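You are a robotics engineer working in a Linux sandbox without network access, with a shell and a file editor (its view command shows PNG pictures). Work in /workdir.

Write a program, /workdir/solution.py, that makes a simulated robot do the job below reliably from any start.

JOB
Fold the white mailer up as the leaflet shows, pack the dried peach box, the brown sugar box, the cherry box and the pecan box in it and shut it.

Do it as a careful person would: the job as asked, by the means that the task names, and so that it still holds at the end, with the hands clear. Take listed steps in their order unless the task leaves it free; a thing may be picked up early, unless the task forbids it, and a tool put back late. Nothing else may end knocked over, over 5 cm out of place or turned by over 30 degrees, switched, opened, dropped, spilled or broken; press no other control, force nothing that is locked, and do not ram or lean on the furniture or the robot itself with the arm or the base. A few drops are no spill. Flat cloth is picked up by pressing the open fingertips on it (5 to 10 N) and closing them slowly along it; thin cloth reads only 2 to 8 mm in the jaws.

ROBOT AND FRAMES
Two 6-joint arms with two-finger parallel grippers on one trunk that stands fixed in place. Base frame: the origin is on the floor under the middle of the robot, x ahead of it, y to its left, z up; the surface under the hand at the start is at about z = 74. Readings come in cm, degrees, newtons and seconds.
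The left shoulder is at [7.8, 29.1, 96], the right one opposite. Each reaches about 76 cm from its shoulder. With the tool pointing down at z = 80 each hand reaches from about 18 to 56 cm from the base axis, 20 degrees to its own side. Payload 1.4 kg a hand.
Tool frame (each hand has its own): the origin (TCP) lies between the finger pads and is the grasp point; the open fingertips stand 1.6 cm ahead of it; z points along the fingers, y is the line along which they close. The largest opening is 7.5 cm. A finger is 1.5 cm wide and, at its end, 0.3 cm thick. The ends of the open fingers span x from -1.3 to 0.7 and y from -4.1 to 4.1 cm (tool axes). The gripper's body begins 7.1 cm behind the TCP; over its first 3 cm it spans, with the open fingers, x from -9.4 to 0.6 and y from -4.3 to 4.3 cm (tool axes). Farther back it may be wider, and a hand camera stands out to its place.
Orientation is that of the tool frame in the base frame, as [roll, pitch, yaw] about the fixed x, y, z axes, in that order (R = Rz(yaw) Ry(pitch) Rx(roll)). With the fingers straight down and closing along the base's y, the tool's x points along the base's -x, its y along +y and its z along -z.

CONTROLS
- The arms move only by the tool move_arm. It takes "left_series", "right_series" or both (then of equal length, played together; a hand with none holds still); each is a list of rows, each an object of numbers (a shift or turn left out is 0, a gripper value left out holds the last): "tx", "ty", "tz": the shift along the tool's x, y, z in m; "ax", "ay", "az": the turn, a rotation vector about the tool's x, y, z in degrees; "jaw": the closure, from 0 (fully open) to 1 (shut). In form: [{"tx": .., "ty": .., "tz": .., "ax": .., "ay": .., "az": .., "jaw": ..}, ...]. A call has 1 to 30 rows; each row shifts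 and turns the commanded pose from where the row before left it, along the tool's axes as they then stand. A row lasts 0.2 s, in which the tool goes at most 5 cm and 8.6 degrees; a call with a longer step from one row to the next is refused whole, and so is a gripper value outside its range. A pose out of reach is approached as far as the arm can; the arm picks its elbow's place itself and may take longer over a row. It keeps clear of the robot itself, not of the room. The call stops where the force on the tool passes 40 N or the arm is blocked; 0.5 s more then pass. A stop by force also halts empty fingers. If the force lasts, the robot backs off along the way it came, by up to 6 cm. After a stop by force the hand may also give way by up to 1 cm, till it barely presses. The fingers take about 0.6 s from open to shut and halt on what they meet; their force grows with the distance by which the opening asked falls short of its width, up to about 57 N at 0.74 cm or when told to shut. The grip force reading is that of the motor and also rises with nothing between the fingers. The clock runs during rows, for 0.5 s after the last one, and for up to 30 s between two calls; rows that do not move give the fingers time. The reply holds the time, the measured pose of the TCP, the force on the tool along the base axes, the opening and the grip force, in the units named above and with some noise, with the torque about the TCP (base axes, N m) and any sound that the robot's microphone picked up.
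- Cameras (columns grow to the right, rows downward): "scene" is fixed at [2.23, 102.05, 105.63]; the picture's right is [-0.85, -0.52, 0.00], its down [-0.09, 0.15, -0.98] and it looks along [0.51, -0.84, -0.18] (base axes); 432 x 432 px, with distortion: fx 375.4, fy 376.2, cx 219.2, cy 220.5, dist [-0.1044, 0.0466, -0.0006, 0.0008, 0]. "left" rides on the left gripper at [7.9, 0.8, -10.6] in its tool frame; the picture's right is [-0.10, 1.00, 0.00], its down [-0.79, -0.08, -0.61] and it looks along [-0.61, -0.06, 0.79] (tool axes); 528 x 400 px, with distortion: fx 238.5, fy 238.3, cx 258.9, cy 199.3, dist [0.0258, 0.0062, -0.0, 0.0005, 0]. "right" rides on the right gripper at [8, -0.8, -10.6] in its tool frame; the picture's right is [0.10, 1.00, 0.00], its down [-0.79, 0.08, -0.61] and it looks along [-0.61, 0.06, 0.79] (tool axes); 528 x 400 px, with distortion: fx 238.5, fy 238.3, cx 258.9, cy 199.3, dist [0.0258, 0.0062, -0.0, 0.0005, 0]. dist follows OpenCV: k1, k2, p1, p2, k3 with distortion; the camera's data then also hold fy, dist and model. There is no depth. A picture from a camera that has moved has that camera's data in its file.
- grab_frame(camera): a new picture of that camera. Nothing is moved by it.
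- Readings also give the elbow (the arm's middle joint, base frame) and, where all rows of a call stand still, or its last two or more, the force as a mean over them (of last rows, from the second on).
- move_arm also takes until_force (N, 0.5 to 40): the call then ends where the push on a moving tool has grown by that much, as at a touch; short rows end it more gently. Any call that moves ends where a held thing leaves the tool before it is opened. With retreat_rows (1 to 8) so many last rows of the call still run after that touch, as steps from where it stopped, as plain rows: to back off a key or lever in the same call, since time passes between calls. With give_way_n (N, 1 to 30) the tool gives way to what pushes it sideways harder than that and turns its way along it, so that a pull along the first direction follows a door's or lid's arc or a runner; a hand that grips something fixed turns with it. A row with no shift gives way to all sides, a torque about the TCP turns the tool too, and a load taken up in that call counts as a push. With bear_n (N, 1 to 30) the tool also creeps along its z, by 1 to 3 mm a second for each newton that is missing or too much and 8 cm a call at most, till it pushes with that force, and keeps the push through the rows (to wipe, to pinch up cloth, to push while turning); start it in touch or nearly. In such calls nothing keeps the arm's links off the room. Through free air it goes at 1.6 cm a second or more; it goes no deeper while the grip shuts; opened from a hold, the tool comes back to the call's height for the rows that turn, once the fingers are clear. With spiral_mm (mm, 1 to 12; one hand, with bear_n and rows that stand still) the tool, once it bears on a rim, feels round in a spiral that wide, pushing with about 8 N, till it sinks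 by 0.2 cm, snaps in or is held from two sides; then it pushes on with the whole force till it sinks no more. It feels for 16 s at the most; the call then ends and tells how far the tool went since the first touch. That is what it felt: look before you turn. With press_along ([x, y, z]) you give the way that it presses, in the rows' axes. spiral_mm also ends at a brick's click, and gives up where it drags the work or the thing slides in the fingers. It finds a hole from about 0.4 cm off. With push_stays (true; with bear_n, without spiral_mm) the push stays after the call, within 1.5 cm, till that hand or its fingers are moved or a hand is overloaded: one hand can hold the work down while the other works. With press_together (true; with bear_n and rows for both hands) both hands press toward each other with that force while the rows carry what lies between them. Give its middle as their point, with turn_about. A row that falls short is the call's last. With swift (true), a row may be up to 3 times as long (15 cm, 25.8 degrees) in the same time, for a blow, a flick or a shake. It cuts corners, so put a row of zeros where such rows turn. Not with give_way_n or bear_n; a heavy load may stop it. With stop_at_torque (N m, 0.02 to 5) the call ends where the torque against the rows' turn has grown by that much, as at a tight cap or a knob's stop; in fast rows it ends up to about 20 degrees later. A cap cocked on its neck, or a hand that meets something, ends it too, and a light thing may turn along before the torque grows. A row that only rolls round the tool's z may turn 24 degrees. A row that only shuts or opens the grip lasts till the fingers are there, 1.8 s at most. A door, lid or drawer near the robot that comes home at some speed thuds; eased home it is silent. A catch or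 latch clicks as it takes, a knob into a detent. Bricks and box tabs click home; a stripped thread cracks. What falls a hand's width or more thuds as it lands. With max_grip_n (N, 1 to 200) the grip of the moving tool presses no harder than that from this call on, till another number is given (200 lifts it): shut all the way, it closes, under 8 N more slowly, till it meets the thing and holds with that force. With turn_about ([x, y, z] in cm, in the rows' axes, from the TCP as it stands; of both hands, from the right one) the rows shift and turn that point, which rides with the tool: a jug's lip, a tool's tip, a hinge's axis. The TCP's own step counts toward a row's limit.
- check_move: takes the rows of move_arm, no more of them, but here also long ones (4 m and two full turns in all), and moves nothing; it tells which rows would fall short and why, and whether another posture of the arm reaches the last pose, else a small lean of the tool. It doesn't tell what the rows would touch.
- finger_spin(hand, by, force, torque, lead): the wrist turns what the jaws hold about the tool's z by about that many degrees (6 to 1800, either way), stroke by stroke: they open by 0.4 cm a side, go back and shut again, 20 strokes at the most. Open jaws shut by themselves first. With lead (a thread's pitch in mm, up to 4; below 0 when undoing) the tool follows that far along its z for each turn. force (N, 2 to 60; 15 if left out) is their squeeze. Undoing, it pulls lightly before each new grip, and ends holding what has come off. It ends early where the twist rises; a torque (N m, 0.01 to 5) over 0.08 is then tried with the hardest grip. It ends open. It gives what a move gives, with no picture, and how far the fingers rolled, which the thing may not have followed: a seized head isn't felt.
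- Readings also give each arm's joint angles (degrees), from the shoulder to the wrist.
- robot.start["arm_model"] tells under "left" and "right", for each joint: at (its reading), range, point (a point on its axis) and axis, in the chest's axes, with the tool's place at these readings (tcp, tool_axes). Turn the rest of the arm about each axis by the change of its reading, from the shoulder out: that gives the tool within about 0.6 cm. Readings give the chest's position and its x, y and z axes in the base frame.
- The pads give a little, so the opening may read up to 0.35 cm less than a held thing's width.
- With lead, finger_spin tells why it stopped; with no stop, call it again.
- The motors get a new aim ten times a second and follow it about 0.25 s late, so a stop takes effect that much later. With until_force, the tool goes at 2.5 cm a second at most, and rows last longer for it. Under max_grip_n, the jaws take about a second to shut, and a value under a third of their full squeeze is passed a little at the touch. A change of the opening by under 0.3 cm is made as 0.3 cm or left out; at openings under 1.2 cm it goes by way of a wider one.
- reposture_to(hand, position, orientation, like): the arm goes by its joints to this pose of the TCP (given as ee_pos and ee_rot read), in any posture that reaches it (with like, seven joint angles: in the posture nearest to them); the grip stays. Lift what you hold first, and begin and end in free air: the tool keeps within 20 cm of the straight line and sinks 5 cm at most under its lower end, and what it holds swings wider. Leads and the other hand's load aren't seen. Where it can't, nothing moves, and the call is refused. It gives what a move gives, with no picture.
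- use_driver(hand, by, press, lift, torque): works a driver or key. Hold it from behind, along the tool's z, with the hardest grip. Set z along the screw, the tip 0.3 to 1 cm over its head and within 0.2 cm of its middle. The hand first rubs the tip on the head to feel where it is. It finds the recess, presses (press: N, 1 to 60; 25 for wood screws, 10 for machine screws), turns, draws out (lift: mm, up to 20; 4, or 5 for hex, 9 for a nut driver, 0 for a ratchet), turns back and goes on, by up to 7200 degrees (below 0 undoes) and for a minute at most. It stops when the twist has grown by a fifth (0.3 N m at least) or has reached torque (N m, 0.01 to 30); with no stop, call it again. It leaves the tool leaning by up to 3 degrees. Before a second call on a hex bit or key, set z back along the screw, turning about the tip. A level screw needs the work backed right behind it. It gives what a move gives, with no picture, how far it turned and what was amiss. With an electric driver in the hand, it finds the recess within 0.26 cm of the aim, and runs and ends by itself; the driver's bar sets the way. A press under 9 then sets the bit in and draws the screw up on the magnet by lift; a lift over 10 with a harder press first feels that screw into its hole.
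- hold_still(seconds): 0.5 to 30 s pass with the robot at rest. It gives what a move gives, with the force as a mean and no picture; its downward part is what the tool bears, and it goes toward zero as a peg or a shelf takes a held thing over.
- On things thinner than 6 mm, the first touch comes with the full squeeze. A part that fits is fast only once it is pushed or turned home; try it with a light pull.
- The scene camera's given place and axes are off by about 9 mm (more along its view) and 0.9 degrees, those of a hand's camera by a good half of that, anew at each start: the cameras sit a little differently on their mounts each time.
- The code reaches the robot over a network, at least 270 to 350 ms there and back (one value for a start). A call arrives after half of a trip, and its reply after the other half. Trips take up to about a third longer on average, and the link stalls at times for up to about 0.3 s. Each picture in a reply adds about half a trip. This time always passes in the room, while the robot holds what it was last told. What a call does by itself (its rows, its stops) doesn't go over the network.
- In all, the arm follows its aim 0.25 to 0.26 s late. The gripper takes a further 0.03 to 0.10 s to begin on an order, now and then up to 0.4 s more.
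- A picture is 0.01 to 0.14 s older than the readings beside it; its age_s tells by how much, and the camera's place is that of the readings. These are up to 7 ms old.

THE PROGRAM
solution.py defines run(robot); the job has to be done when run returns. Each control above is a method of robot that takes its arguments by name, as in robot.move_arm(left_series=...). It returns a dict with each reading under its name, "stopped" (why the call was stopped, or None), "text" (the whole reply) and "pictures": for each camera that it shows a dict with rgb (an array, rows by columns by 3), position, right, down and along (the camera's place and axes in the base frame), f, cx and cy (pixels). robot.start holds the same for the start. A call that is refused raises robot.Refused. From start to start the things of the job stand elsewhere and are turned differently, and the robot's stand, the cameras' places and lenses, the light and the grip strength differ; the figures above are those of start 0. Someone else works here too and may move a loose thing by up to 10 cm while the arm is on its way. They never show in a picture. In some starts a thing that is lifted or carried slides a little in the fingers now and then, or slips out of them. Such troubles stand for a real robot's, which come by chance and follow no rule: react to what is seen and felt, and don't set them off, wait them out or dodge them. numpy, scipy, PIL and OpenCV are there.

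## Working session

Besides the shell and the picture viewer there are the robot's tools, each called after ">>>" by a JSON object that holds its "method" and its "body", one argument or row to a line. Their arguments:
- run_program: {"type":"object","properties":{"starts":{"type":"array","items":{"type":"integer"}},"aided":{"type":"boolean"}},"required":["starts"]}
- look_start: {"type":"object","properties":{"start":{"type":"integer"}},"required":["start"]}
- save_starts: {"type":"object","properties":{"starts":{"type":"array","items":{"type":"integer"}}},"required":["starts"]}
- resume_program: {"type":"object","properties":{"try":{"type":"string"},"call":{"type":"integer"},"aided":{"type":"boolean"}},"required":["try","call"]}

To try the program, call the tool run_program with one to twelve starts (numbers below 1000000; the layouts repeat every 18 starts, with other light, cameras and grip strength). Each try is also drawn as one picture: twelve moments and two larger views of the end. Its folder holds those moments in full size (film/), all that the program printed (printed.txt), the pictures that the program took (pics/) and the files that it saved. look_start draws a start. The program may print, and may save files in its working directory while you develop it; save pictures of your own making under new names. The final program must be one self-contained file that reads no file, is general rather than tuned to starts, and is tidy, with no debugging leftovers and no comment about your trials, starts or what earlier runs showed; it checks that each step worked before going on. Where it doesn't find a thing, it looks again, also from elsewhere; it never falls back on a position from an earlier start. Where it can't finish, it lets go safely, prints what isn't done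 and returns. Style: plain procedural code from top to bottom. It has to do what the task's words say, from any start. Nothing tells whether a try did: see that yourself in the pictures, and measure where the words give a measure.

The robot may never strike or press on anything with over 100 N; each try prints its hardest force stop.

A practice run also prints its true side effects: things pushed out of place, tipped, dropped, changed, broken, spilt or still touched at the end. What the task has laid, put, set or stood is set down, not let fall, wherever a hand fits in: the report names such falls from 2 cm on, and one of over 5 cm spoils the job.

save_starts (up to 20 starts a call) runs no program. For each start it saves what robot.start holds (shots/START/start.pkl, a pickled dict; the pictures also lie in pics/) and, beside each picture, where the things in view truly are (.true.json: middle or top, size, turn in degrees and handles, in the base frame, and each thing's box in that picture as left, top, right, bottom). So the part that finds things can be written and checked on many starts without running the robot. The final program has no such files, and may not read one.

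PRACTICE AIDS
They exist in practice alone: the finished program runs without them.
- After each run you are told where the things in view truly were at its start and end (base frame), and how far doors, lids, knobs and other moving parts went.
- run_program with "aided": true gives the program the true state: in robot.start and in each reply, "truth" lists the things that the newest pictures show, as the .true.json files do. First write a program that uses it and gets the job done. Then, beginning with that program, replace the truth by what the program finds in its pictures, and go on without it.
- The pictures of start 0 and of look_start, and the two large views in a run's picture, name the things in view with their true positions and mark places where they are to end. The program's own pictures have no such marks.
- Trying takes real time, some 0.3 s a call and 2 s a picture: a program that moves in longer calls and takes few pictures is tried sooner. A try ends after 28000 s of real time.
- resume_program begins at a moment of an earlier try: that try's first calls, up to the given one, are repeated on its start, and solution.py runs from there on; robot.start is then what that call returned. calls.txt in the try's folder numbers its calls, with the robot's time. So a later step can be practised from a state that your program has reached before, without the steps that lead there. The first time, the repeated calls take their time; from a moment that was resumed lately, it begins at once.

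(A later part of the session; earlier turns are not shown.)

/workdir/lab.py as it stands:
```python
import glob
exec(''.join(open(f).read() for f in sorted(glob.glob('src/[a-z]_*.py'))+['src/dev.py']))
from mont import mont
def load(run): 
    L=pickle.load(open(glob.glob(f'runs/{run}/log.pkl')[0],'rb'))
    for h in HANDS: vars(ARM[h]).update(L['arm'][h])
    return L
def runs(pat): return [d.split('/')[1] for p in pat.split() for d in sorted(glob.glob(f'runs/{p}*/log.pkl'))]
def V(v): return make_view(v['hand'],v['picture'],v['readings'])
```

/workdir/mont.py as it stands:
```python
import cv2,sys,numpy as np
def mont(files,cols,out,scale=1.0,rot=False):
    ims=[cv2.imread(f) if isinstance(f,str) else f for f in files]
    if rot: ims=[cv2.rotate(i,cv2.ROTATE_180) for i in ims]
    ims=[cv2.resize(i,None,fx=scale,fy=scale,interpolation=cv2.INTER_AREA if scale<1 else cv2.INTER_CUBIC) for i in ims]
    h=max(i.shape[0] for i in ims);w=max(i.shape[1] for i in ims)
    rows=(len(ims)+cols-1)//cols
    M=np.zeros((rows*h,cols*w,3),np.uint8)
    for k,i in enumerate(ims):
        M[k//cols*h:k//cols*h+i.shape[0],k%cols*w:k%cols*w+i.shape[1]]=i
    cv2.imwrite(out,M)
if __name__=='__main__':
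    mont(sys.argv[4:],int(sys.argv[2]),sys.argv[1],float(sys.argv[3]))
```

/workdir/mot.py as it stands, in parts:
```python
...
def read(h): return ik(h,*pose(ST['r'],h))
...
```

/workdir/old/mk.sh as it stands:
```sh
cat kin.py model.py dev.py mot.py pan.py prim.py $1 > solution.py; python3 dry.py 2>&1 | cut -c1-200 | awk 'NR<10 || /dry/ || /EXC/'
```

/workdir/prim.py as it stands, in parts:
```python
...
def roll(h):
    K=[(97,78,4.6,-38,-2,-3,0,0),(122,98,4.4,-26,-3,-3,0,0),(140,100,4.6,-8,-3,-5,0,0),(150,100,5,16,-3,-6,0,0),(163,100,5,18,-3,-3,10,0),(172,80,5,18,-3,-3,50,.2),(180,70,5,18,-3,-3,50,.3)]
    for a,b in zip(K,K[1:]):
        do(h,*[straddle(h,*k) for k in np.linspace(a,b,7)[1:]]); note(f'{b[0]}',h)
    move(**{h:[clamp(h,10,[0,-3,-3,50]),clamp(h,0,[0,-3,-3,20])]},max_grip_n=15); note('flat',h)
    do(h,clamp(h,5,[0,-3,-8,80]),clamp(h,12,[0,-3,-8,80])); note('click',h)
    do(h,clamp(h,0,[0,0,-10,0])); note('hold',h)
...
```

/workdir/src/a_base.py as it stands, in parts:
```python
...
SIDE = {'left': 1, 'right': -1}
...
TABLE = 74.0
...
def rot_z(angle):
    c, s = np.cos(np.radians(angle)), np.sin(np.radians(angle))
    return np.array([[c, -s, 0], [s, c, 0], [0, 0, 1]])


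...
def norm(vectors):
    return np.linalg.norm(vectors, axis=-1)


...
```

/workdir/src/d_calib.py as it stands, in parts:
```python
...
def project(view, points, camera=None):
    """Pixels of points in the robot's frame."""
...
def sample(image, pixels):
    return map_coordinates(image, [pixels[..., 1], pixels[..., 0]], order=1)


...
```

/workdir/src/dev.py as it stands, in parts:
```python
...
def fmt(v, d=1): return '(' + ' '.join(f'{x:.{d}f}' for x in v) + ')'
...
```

View /workdir/v/m.png

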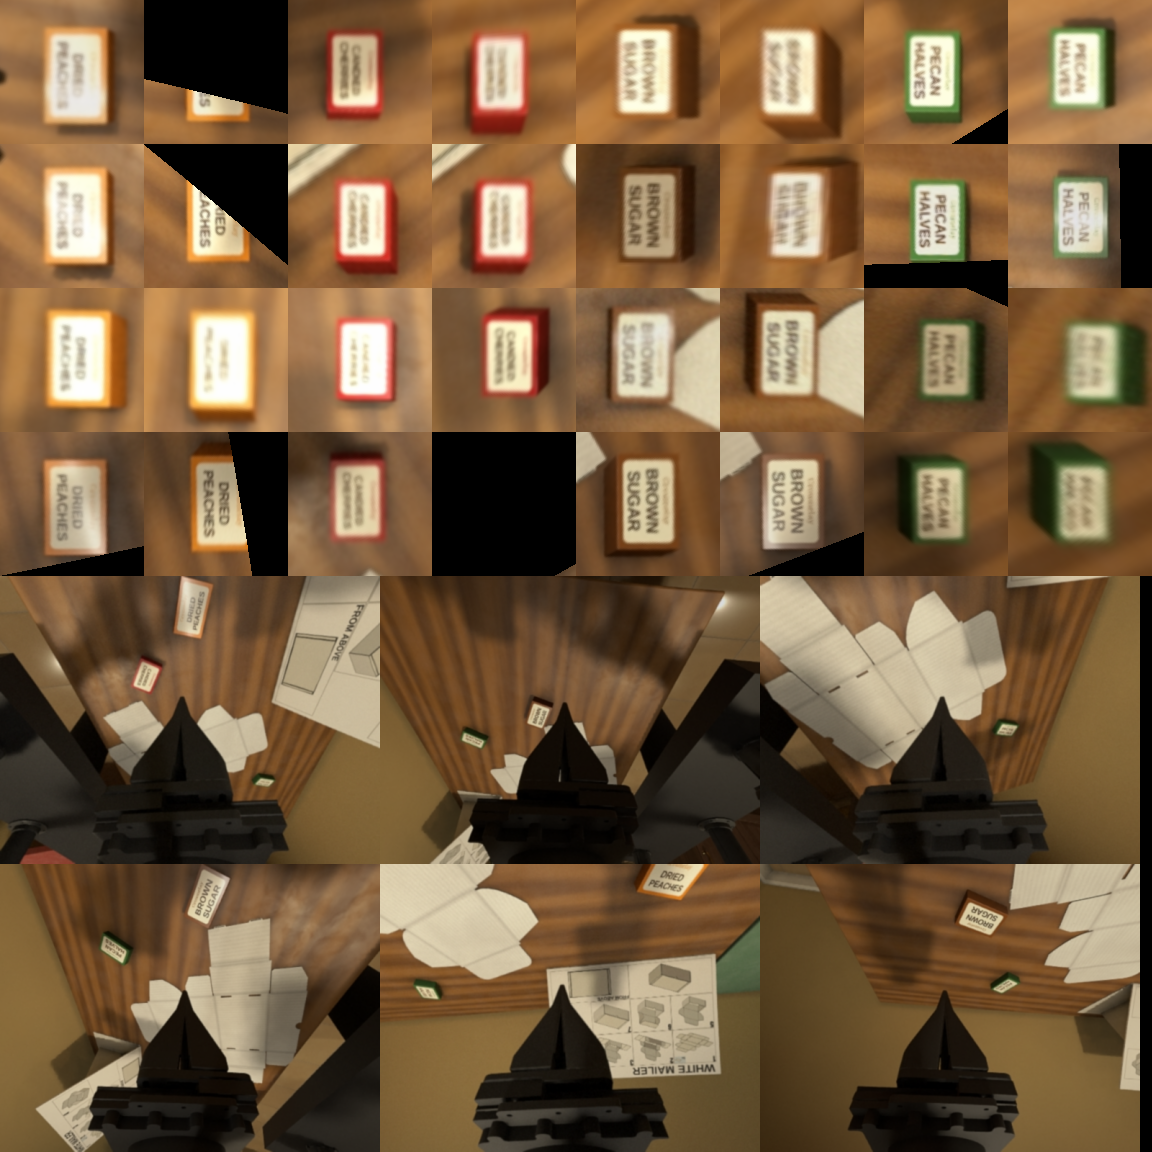

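```bash
cd /workdir && cat > src/e_goods.py <<'E'
# ---------------------------------------------------------------- finding the boxes

# Length, width and height of each box, and how red and how green the rim round its label is.
GOODS = {'dried peach box': ((8.0, 5.2, 2.4), (.95, .45)), 'brown sugar box': ((8.0, 5.2, 2.4), (.4, .12)),
         'cherry box': ((6.8, 4.6, 2.1), (.7, -.05)), 'pecan box': ((6.8, 4.6, 2.1), (0, .25))}


def rim_colour(view, size, place, top):
    """The colour of a box's rim against its label, in terms that glare does not change."""
    run = np.linspace(-.35, .35, 8)
    colours = []
    for reach in (.465, .39):
        ring = [(a, b, 0) for s in (reach, -reach) for t in run for a, b in ((s, t), (t, s))]
        pixels = project(view, np.multiply(ring, size) @ rot_z(place[2]).T + [*place[:2], TABLE + top])
        colours.append([np.median(sample(view.rgb[..., i], pixels)) + 1 for i in range(3)])
    red, green, blue = np.divide(*colours)
    return np.array([red - blue, green - blue]) / max(1 - blue, .05)


def spot_box(view, name, near, radius, base=0.0):
    """Looks for a box's label within a radius. Returns how clear it is (0 if not seen) and its x, y and yaw."""
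    size, colour = GOODS[name]
    step, turn = (.2, 5) if radius > 3 else (.1, 2)
    reach = int((radius + 5) / step)
    grid = np.dstack([*np.mgrid[-reach:reach + 1, -reach:reach + 1] * step, np.zeros((2 * reach + 1,) * 2)])
    pixels = project(view, grid + [*near[:2], TABLE + base + size[2]])
    plan = np.dstack([np.log(sample(view.rgb[..., 2], pixels) + 8), sample(view.free, pixels)])
    found = []
    for yaw in range(0, 180, turn):
        image = cv2.warpAffine(plan, cv2.getRotationMatrix2D((reach, reach), -yaw, 1), plan.shape[:2])
        sides = []
        for axis in (0, 1):
            length = int(.36 * size[1 - axis] / step) * 2 + 1
            strips = cv2.blur(image, (1, length) if axis else (length, 1))
            for sign in (1, -1):
                label, rim = (np.roll(strips, sign * round(part * size[axis] / step), axis) for part in (.385, .465))
                sides.append((label[..., 0] - rim[..., 0]) * (rim[..., 1] > .9))
        _, score, _, (column, line) = cv2.minMaxLoc(np.min(sides, axis=0))
        found.append((score, *(near[:2] + (rot_z(yaw) @ grid[line, column])[:2]), yaw))
    for score, *place in sorted(found, reverse=True):
        shade = rim_colour(view, size, place, base + size[2])
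        if score > .12 and name == min(GOODS, key=lambda other: norm(shade - GOODS[other][1])) and norm(shade - colour) < .2:
            return score, np.array(place)
    return 0, None


E
cat > t5.py <<'E'
from lab import *
P={n:[] for n in GOODS}; C={n:[] for n in GOODS}
for run in runs('077'):
    L=load(run); vs=[V(v) for v in L['views']]; T=L['views'][-1]['truth']
    for n in GOODS:
        size=GOODS[n][0]; c=np.array([*T[n][:2],74+size[2]])
        for v in vs:
            if norm(c-v.camera[0])>50 or sample(v.free,project(v,c+np.array([[4,4,0],[4,-4,0],[-4,4,0],[-4,-4,0]]))).min()<1: continue
            s,p=spot_box(v,n,c,2)
            C[n].append([s,*(rim_colour(v,size,p if s else [*c[:2],T[n][3]],size[2])),*((p-[*c[:2],T[n][3]]+90)%180-90 if s else [np.nan]*3)])
            if s: P[n].append([sample(v.rgb[...,2],project(v,np.outer(np.arange(.33,.53,.02)*size[a],rot_z(p[2])[:,a])+[*p[:2],c[2]])) for a in (0,1)])
for n in GOODS: c=np.array(C[n]); print(n,len(c),(c[:,0]==0).sum()); print(np.nanpercentile(c,[0,10,50,90,100],axis=0).T); print(np.mean(P[n],0).round())
E
time python3 t5.py
```

```text
dried peach box 4 0
[[ 0.47  0.47  0.53  0.7   0.74]
 [ 0.83  0.84  0.89  0.93  0.94]
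 [ 0.37  0.39  0.48  0.53  0.53]
 [-0.5  -0.49 -0.28  0.1   0.19]
 [-0.27 -0.2   0.12  0.31  0.31]
 [-5.   -3.8   0.    1.7   2.  ]]
[[244. 244. 242. 235. 215. 182. 140. 103.  72.  48.]
 [227. 227. 218. 199. 172. 142. 118.  99.  79.  57.]]
brown sugar box 15 1
[[  0.     0.2    0.67   1.14   1.23]
 [  0.29   0.35   0.45   0.54   0.58]
 [  0.07   0.15   0.2    0.24   0.25]
 [ -0.89  -0.84  -0.39   0.03   0.35]
 [ -0.45  -0.42  -0.2    0.28   0.87]
 [-12.    -4.8   -0.5    7.8   30.  ]]
[[148. 166. 177. 175. 154. 119.  88.  67.  58.  55.]
 [159. 168. 165. 148. 122.  96.  78.  66.  54.  42.]]
cherry box 10 0
[[ 0.16  0.57  0.87  1.14  1.19]
 [ 0.58  0.59  0.64  0.75  0.77]
 [ 0.03  0.05  0.09  0.11  0.12]
 [-0.57 -0.47 -0.09  0.3   0.36]
 [-0.32 -0.02  0.22  0.35  0.48]
 [-1.   -1.    0.    5.   23.  ]]
[[202. 208. 209. 204. 185. 144.  96.  66.  55.  45.]
 [191. 189. 173. 143. 104.  72.  55.  46.  41.  36.]]
pecan box 10 2
[[ 0.    0.    0.67  0.85  0.89]
 [ 0.06  0.07  0.13  0.44  0.48]
 [ 0.23  0.24  0.28  0.34  0.35]
 [-0.61 -0.41 -0.12  0.05  0.16]
 [-0.55 -0.32  0.36  0.46  0.49]
 [-2.   -1.3   0.    1.    1.  ]]
[[171. 172. 170. 160. 129.  92.  74.  65.  53.  44.]
 [143. 149. 145. 125.  96.  74.  63.  56.  48.  38.]]
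real	0m2.668s
user	0m2.530s
sys	0m0.324s
```

```bash
cd /workdir && python3 - <<'E'
s=open('src/e_goods.py').read()
s=s.replace("(.95, .45)","(.89, .46)").replace("(.4, .12)","(.45, .19)").replace("(.7, -.05)","(.65, .07)").replace("(0, .25)","(.1, .27)")
s=s.replace('''    run = np.linspace(-.35, .35, 8)
    colours = []
    for reach in (.465, .39):
        ring = [(a, b, 0) for s in (reach, -reach) for t in run for a, b in ((s, t), (t, s))]
        pixels = project(view, np.multiply(ring, size) @ rot_z(place[2]).T + [*place[:2], TABLE + top])
''','''    ring = np.array([(a, b, 0) for s in (1, -1) for t in np.linspace(-.7, .7, 8) for a, b in ((s, t), (t, s))])
    colours = []
    for inset in (RIM, LABEL):
        pixels = project(view, ring * (np.divide(size, 2) - inset) @ rot_z(place[2]).T + [*place[:2], TABLE + top])
''').replace("round(part * size[axis] / step), axis) for part in (.385, .465))","round((size[axis] / 2 - inset) / step), axis)\n                              for inset in (LABEL, RIM))")
s=s.replace("\n\n\ndef rim_colour","\nRIM, LABEL = .2, .75  # how far from the edge of a box's top they are looked for\n\n\ndef rim_colour")
s=s.replace("""        if score > .12 and name == min(GOODS, key=lambda other: norm(shade - GOODS[other][1])) and norm(shade - colour) < .2:
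            return score, np.array(place)
""","""        likeliest = min(GOODS, key=lambda other: norm(shade - GOODS[other][1]))
        if score > .15 and name == likeliest and norm(shade - colour) < .2:
            return spot_box(view, name, place, 1, base) if radius > 3 else (score, np.array(place))
""")
open('src/e_goods.py','w').write(s)
E
cat > t5.py <<'E'
from lab import *
for run in runs('077'):
    L=load(run); vs=[V(v) for v in L['views'][-6:]]; T=L['views'][-1]['truth']
    for n in GOODS:
        o=''
        for v in vs:
            s,p=spot_box(v,n,(50,25*SIDE[v.hand]),32)
            o+=f' {s:.2f}{fmt((p-[*T[n][:2],T[n][3]]+90)%180-90)}' if s else ' -'
        print(n[:6],o)
E
time python3 t5.py
```

```text
dried   0.56(0.3 0.3 -9.0) 0.25(24.2 -62.4 85.0) - - - 0.28(23.7 -61.7 -11.0)
brown   0.59(-6.7 45.2 24.0) 0.96(0.4 -0.0 0.0) - - 0.57(-7.2 44.8 32.0) 0.93(0.0 0.3 0.0)
cherry  0.73(0.3 0.5 -1.0) - 1.08(0.3 0.4 1.0) - 0.82(0.1 0.4 1.0) -
pecan   - 0.77(0.4 0.2 -1.0) - - - 1.02(0.2 0.3 -1.0)
dried   0.56(-0.1 0.3 0.0) 0.24(20.9 -50.2 -78.0) - - - 0.21(20.5 -50.7 -64.0)
brown   0.67(-10.6 43.1 41.0) 0.96(-0.2 -0.3 -1.0) - 1.26(-0.1 -0.2 -1.0) 0.53(-11.0 42.4 45.0) 0.81(-0.4 -0.5 1.0)
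cherry  1.02(-0.3 0.2 0.0) - - - 1.10(-0.3 0.0 0.0) -
pecan   - - - 0.51(-0.2 -0.0 5.0) - 0.99(-0.3 -0.0 1.0)
dried   0.69(-0.4 -0.1 -1.0) 0.42(10.3 -50.1 35.0) - - 0.90(-0.5 -0.3 -1.0) 0.36(9.4 -50.0 39.0)
brown   0.18(-31.6 56.0 56.0) 0.53(14.7 -4.0 -54.0) - 0.64(-0.3 -0.4 -4.0) - 0.81(-1.0 -0.4 -2.0)
cherry  0.80(-0.4 -0.2 -3.0) - - 0.23(13.2 -63.7 -15.0) 1.15(-0.4 -0.2 -1.0) -
pecan   - 0.56(-0.6 -0.5 2.0) - 0.84(-0.6 -0.5 0.0) - 0.51(-1.0 -0.3 2.0)
dried   0.25(0.1 -0.1 -21.0) 0.34(22.5 -57.8 59.0) - - - -
brown   0.47(-3.0 70.2 6.0) 0.32(19.9 12.5 56.0) - 0.62(-0.0 0.2 2.0) - 1.45(0.0 0.2 0.0)
cherry  0.80(-0.1 0.4 -1.0) - - - - -
pecan   - 0.62(-0.1 0.2 0.0) 0.64(0.3 0.4 0.0) 0.93(-0.1 0.4 0.0) 0.47(0.3 0.5 6.0) 0.63(-0.1 0.3 6.0)
real	0m12.181s
user	0m13.810s
sys	0m0.649s
```

```bash
cd /workdir && ls && ls src && cat mk.sh o.sh && cat src/a_base.py src/b_motion.py
```

```text
CAL.pkl
V.pkl
an.py
cal1.py
dev.py
dry.py
fit0.py
kin.py
lab.py
mk.sh
model.py
mont.py
mot.py
o.sh
o.txt
old
pan.py
pics
prim.py
prim_v1.py
q.py
runs
shots
show.py
solution.py
src
start0
t4.py
t5.py
t6.py
tt.py
v
x1.py
a_base.py
b_motion.py
c_mailer.py
d_calib.py
dev.py
e_goods.py
cat src/[a-z]_*.py src/dev.py $1 > solution.py; python3 dry.py $2 2>&1 | cut -c1-200 | awk 'NR<25 || /END/ || /EXC/'
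n=$(ls /workdir/runs | tail -1 | cut -c1-3); for d in /workdir/runs/${n}_*; do echo "# $d" | cut -c17-; cat $d/o.txt; done
"""Folds the white mailer, packs the four boxes in it and shuts it.

The arms are soft and their readings are off, so they are first calibrated on the flat blank. After that every
step is followed by a look with both hand cameras, and is repeated if the mailer is not as it should be.
Lengths are in cm, angles in degrees, forces in N and torques in N cm. A pose is a pair (position, rotation).
"""
import re
from types import SimpleNamespace

import cv2
import numpy as np
from scipy.ndimage import map_coordinates
from scipy.optimize import least_squares
from scipy.spatial.transform import Rotation

HANDS = ('left', 'right')
SIDE = {'left': 1, 'right': -1}
OTHER = {'left': 'right', 'right': 'left'}
TABLE = 74.0
UP = np.array([0, 0, 1.0])
DOWN = np.diag([-1.0, 1, -1])
TIP = np.array([0, 0, 1.6])
OPEN = 7.5


class Trouble(Exception):
    """A step did not go as planned and may be tried again."""


class Unfinished(Exception):
    """The job cannot be carried on."""


# ---------------------------------------------------------------- geometry

def rot_x(angle):
    c, s = np.cos(np.radians(angle)), np.sin(np.radians(angle))
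    return np.array([[1, 0, 0], [0, c, -s], [0, s, c]])


def rot_y(angle):
    c, s = np.cos(np.radians(angle)), np.sin(np.radians(angle))
    return np.array([[c, 0, s], [0, 1, 0], [-s, 0, c]])


def rot_z(angle):
    c, s = np.cos(np.radians(angle)), np.sin(np.radians(angle))
    return np.array([[c, -s, 0], [s, c, 0], [0, 0, 1]])


def sin(angle):
    return np.sin(np.radians(angle))


def cos(angle):
    return np.cos(np.radians(angle))


def norm(vectors):
    return np.linalg.norm(vectors, axis=-1)


def turned(vector):
    return cv2.Rodrigues(np.radians(np.array(vector, float)))[0]


def turn_vector(rotation):
    return Rotation.from_matrix(rotation).as_rotvec(degrees=True)


def mirror(hand):
    """Motions are written for the left hand; this reflects them for the right one."""
    return np.diag([1.0, SIDE[hand], 1])


def steps_needed(start, end, shift, turn):
    angle = norm(turn_vector(start[1].T @ end[1]))
    return int(max(1, np.ceil(norm(end[0] - start[0]) / shift), np.ceil(angle / turn)))


def between(start, end, count):
    """Evenly spaced poses after start, up to end."""
    turn = turn_vector(start[1].T @ end[1])
    return [(start[0] + (end[0] - start[0]) * t, start[1] @ turned(turn * t)) for t in np.arange(1, count + 1) / count]


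def through(keys, count):
    """Interpolates a list of key values, with count steps from each to the next."""
    return [step for a, b in zip(keys, keys[1:]) for step in np.linspace(a, b, count + 1)[1:]]


# ---------------------------------------------------------------- the arms

UPPER_ARM, FOREARM, ELBOW_BEND, WRIST, HAND, CRANK = 26.4, 25.224, 13.76, 7.39, 16.64, 4.40
LIMITS = np.array([[-148, 173], [-88, 118], [18, 175], [-88, 88], [12, 168], [-118, 118]], float)
STIFFNESS = np.array([80, 80, 80, 10, 10, 10.0])  # of the joints, N m per radian
FRICTION = np.array([.32, 1.15, .87, .82, .8, .75])  # of the joints, as an angle

# What the readings miss, and its spread: joint offsets (6), sag under load (4), play (6),
# shift and turn of the arm's base (3, 3), shift and turn of the hand's camera (3, 3).
USUAL_ERRORS = np.r_[0, 0, 0, 1, 0, 0, .05, .05, .5, .6, [-.08] * 6, [0] * 12]
ERROR_SPREAD = np.r_[.6, .6, .6, 1.5, 1.5, 2.5, .06, .12, .3, .3, [.05] * 6,
                     .6, .4, .6, .4, .7, .1, .4, .4, .5, .4, .4, .4]


def shoulder(hand):
    return np.array([6, 30 * SIDE[hand], 96.0])


def skeleton(hand, joints):
    """The tool's pose, with a point on each joint's axis and that axis."""
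    side, base = SIDE[hand], shoulder(hand)
    plane = rot_z(-side * joints[0])
    upper = base + plane @ [2, 0, 0]
    elbow = upper + plane @ rot_y(joints[1]) @ [0, 0, UPPER_ARM]
    wrist = elbow + plane @ rot_y(joints[1] + joints[2] - ELBOW_BEND) @ [0, 0, FOREARM]
    pitched = plane @ rot_y(joints[1] + joints[2] + joints[3])
    knuckle = wrist + pitched @ [0, 0, WRIST]
    tool = pitched @ rot_x(-side * (joints[4] - 90)) @ rot_z(-side * joints[5])
    points = np.array([base, upper, elbow, wrist, knuckle, knuckle])
    axes = np.array([-side * UP, plane[:, 1], plane[:, 1], plane[:, 1], -side * pitched[:, 0], -side * tool[:, 2]])
    return knuckle + tool @ [CRANK, 0, HAND], tool, points, axes


def forward(hand, joints):
    return skeleton(hand, joints)[:2]


def inverse(hand, pose):
    """Joint angles for a pose. Beyond the arm's reach, the elbow's angle falls below its limit."""
    side = SIDE[hand]
    knuckle = pose[0] - pose[1] @ [CRANK, 0, HAND] - shoulder(hand)
    heading = np.degrees(np.arctan2(knuckle[1], knuckle[0]))
    tool = rot_z(-heading) @ pose[1]
    pitch = np.degrees(np.arctan2(tool[0, 2], tool[2, 2])) % 360
    rest = rot_y(-pitch) @ tool
    roll, spin = np.degrees(np.arctan2([-rest[1, 2], -rest[0, 1]], [rest[2, 2], rest[0, 0]]))
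    out, up = norm(knuckle[:2]) - 2 - WRIST * sin(pitch), knuckle[2] - WRIST * cos(pitch)
    stretch = (out ** 2 + up ** 2 - UPPER_ARM ** 2 - FOREARM ** 2) / (2 * UPPER_ARM * FOREARM)
    bend = np.degrees(np.arccos(np.clip(stretch, -1, 1)))
    lean = np.degrees(np.arctan2(out, up) - np.arctan2(FOREARM * sin(bend), UPPER_ARM + FOREARM * cos(bend)))
    elbow = bend + ELBOW_BEND - 30 * max(stretch - 1, 0)
    return np.array([-side * heading, lean, elbow, pitch - lean - elbow, 90 - side * roll, -side * spin])


def margin(hand, pose):
    """How far the joints stay from their limits at a pose."""
    joints = inverse(hand, pose)
    return min((joints - LIMITS[:, 0]).min(), (LIMITS[:, 1] - joints).min())


def weight_torques(hand, joints):
    _, tool, points, axes = skeleton(hand, joints)
    masses = np.array([0, 1.47, .98, .47, .4, .6])[:, None]
    centres = np.array([points[0], *(points[1:4] + points[2:5]) / 2, *(points[4] + np.outer([3, 8], tool[:, 2]))])
    levers = np.cumsum((masses * centres)[::-1], 0)[::-1] - np.cumsum(masses[::-1], 0)[::-1] * points
    return .0981 * (levers[:, 0] * axes[:, 1] - levers[:, 1] * axes[:, 0])


def push_torques(hand, joints, push):
    """Joint torques for a force and a torque (six numbers) at the fingertips."""
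    position, tool, points, axes = skeleton(hand, joints)
    return (np.cross(axes, position + tool @ TIP - points) @ push[:3] + axes @ push[3:]) / 100


def true_pose(hand, joints, sense, errors, torques):
    """Where the tool really is, for joint readings and the sense in which each joint last moved."""
    position, tool = forward(hand, joints + errors[:6] + np.r_[0, errors[6:10], 0] * torques + errors[10:16] * sense)
    tilt = turned(errors[19:22])
    return shoulder(hand) + tilt @ (position - shoulder(hand)) + errors[16:19], tilt @ tool


def true_camera(tool, mount, errors):
    return tool[0] + tool[1] @ (mount[0] + errors[22:25]), tool[1] @ turned(errors[25:28]) @ mount[1]


# ---------------------------------------------------------------- moving

LINK = SimpleNamespace(robot=None, reply=None, heard='', adrift=False)
ARM = {hand: SimpleNamespace() for hand in HANDS}


def read_pose(hand):
    angles = LINK.reply[hand + '_ee_rot']
    return np.array(LINK.reply[hand + '_ee_pos'], float), Rotation.from_euler('xyz', angles, degrees=True).as_matrix()


def opening(hand):
    return LINK.reply[hand + '_width']


def camera_pose(picture):
    left, _, right = np.linalg.svd(np.array([picture['right'], picture['down'], picture['along']]).T)
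    return np.array(picture['position'], float), left @ right


def connect(robot):
    LINK.robot, LINK.reply, LINK.heard, LINK.adrift = robot, robot.start, '', False
    for hand, arm in ARM.items():
        tool, camera = read_pose(hand), camera_pose(robot.start['pictures'][hand])
        arm.mount = tool[1].T @ (camera[0] - tool[0]), tool[1].T @ camera[1]
        arm.errors = USUAL_ERRORS
        arm.white = -.27  # the tint of white card in this hand's camera
        arm.width = opening(hand)
        adopt_reading(hand)


def adopt_reading(hand):
    """Takes the pose that is read as the commanded one, as the robot does after a stop."""
    arm = ARM[hand]
    arm.command = read_pose(hand)
    arm.aim, arm.sense, arm.push = inverse(hand, arm.command), np.zeros(6), np.zeros(6)
    arm.pose = loaded_pose(hand, arm.aim, arm.push)


def loaded_pose(hand, joints, push):
    arm = ARM[hand]
    joints = joints - np.r_[.05, arm.errors[6:10], .6] * push_torques(hand, joints, push)
    return true_pose(hand, joints, arm.sense, arm.errors, weight_torques(hand, joints))


def lag(hand, joints):
    """By how much friction keeps each joint short of its command. The shoulder's grows with its load."""
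    sense, load = ARM[hand].sense, weight_torques(hand, joints)[1] - 6.3
    return FRICTION * sense + np.eye(6)[1] * (load * (.13 * sense[1] - .08) - .15)


def felt_force(hand):
    """The force with which the fingertips push, from how far the joints trail their commands."""
    arm, joints = ARM[hand], inverse(hand, read_pose(hand))
    trailing = inverse(hand, arm.command) - joints - lag(hand, joints)
    give = np.degrees([push_torques(hand, joints, unit) / STIFFNESS for unit in np.eye(6)[:3]])
    return np.linalg.lstsq((give / FRICTION).T, trailing / FRICTION, rcond=None)[0]


def present_pose(hand):
    push = np.r_[felt_force(hand), 0, 0, 0] * ARM[hand].push.any()
    return loaded_pose(hand, inverse(hand, read_pose(hand)), push)


def command_for(hand, pose, push):
    """The command that brings the tool to a pose while it pushes, allowing for sag, softness and friction."""
    arm, wanted = ARM[hand], np.clip(inverse(hand, pose), *LIMITS.T)
    joints = wanted - arm.errors[:6]
    for _ in range(3):
        joints = joints + np.clip(wanted - inverse(hand, loaded_pose(hand, joints, push)), -8, 8)
    aim = joints + np.degrees(push_torques(hand, joints, push) / STIFFNESS)
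    arm.sense = np.clip(arm.sense + (aim - arm.aim) / .1, -1, 1)
    arm.aim, arm.pose, arm.push = aim, pose, push
    dev_joints(hand, joints, pose)  #D
    return forward(hand, np.clip(aim + lag(hand, joints), LIMITS[:, 0] + .5, LIMITS[:, 1] - .5))


def way(pose=None, width=None, push=None, pace=2.5, rows=None):
    """A waypoint. What is left out stays as it is; pace is the distance per row."""
    return SimpleNamespace(pose=pose, width=width, push=push, pace=pace, rows=rows)


def row(start, end, width=None):
    values = [*start[1].T @ (end[0] - start[0]) / 100, *turn_vector(start[1].T @ end[1])]
    if width is not None:
        values.append(np.clip(1 - width / OPEN, 0, 1))
    return dict(zip(('tx', 'ty', 'tz', 'ax', 'ay', 'az', 'jaw'), map(float, values)))


def call_move(**arguments):
    """Calls move_arm and returns why it ended early, or an empty text."""
    LINK.reply = LINK.robot.move_arm(**arguments)
    lines = LINK.reply['text'].splitlines()
    LINK.heard += ' '.join(line for line in lines if 'heard' in line)
    reason = LINK.reply['stopped'] or ' '.join(line for line in lines if 'out of reach' in line)
    if reason:
        note('STOP ' + reason[:170])  #D
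        LINK.adrift = True
        for hand in HANDS:
            adopt_reading(hand)
    return reason


def play(tracks, **options):
    """Plays lists of (command, width) for one or both hands together."""
    length = max(map(len, tracks.values()))
    coarse = {hand: [(ARM[hand].command, 0)] + track + track[-1:] * length for hand, track in tracks.items()}
    fine = {hand: [] for hand in tracks}
    for i in range(length):
        count = max(steps_needed(track[i][0], track[i + 1][0], 4.8, 8.4) for track in coarse.values())
        for hand, track in coarse.items():
            fine[hand] += [(pose, track[i + 1][1]) for pose in between(track[i][0], track[i + 1][0], count)]
    while any(fine.values()):
        series = {}
        for hand, track in fine.items():
            starts = [ARM[hand].command] + [pose for pose, _ in track[:30]]
            series[hand + '_series'] = [row(start, *step) for start, step in zip(starts, track[:30])]
            ARM[hand].command = starts[-1]
        planned = {hand: dict(vars(ARM[hand])) for hand in HANDS}
        reason = call_move(**series, **options)
        if not reason:
            fine = {hand: track[30:] for hand, track in fine.items()}
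        elif 'left the tool' in reason:
            # Card that gives way between closing jaws ends the call too. Grips are checked by their width.
            done = int(re.search(r'row (\d+)', reason + ' row 30')[1]) - 1
            for hand in HANDS:
                vars(ARM[hand]).update(planned[hand], command=read_pose(hand))
                rest = fine.get(hand, [])[done:] or [(planned[hand]['command'], ARM[hand].width)]
                fine[hand] = rest[:1] * 2 + rest
        else:
            raise Trouble(reason)


def move(plans, **options):
    """Moves each hand in plans through its list of waypoints."""
    tracks = {hand: [] for hand in plans}
    for hand, ways in plans.items():
        arm = ARM[hand]
        for goal in ways:
            end = goal.pose or arm.pose
            count = goal.rows or steps_needed(arm.pose, end, goal.pace, 5)
            pushes = through([arm.push, arm.push if goal.push is None else goal.push], count)
            arm.width = arm.width if goal.width is None else goal.width
            for pose, push in zip(between(arm.pose, end, count), pushes):
                tracks[hand].append((command_for(hand, pose, push), arm.width))
    dev_tracks(tracks)  #D
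    play(tracks, **options)


def go(hand, *ways, **options):
    move({hand: ways}, **options)


def swing(hand, goal):
    """Waypoints that lead to a goal by turning each joint evenly; for long ways through free air."""
    ends = [inverse(hand, ARM[hand].pose), inverse(hand, goal.pose)]
    count = max(steps_needed(ARM[hand].pose, goal.pose, 3, 7), int(abs(ends[1] - ends[0]).max() / 7))
    poses = [forward(hand, joints) for joints in through(ends, count)[:-1]] + [goal.pose]
    return [way(pose, goal.width, np.zeros(6), rows=1 if i < count - 1 else 2) for i, pose in enumerate(poses)]


def rise(hand, height):
    position, rotation = ARM[hand].pose
    return way((position + height * UP, rotation))


def back_off(hand, distance):
    position, rotation = ARM[hand].pose
    return way((position - distance * rotation[:, 2], rotation))


def let_go(hand, width):
    """Takes the strain out of the arm, so that it does not jump, and then opens the jaws."""
    arm, here = ARM[hand], read_pose(hand)
    poses = [arm.command] + between(arm.command, here, min(steps_needed(arm.command, here, 1, 2), 28)) + [here]
    rows = [row(a, b) for a, b in zip(poses, poses[1:])] + [row(here, here, width)]
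    reason = call_move(**{hand + '_series': rows})
    adopt_reading(hand)
    arm.width = width
    if reason:
        go(hand, way(rows=3))
    else:
        arm.command = here


def wait(seconds):
    LINK.reply = LINK.robot.hold_still(seconds=seconds)


def regain_commands():
    """After a stop the robot's commanded poses are known only roughly; this sets them outright."""
    for hand in HANDS if LINK.adrift else ():
        position, rotation = ARM[hand].command
        angles = Rotation.from_matrix(rotation).as_euler('xyz', degrees=True)
        LINK.reply = LINK.robot.reposture_to(hand=hand, position=position.tolist(), orientation=angles.tolist())
    LINK.adrift = False
```

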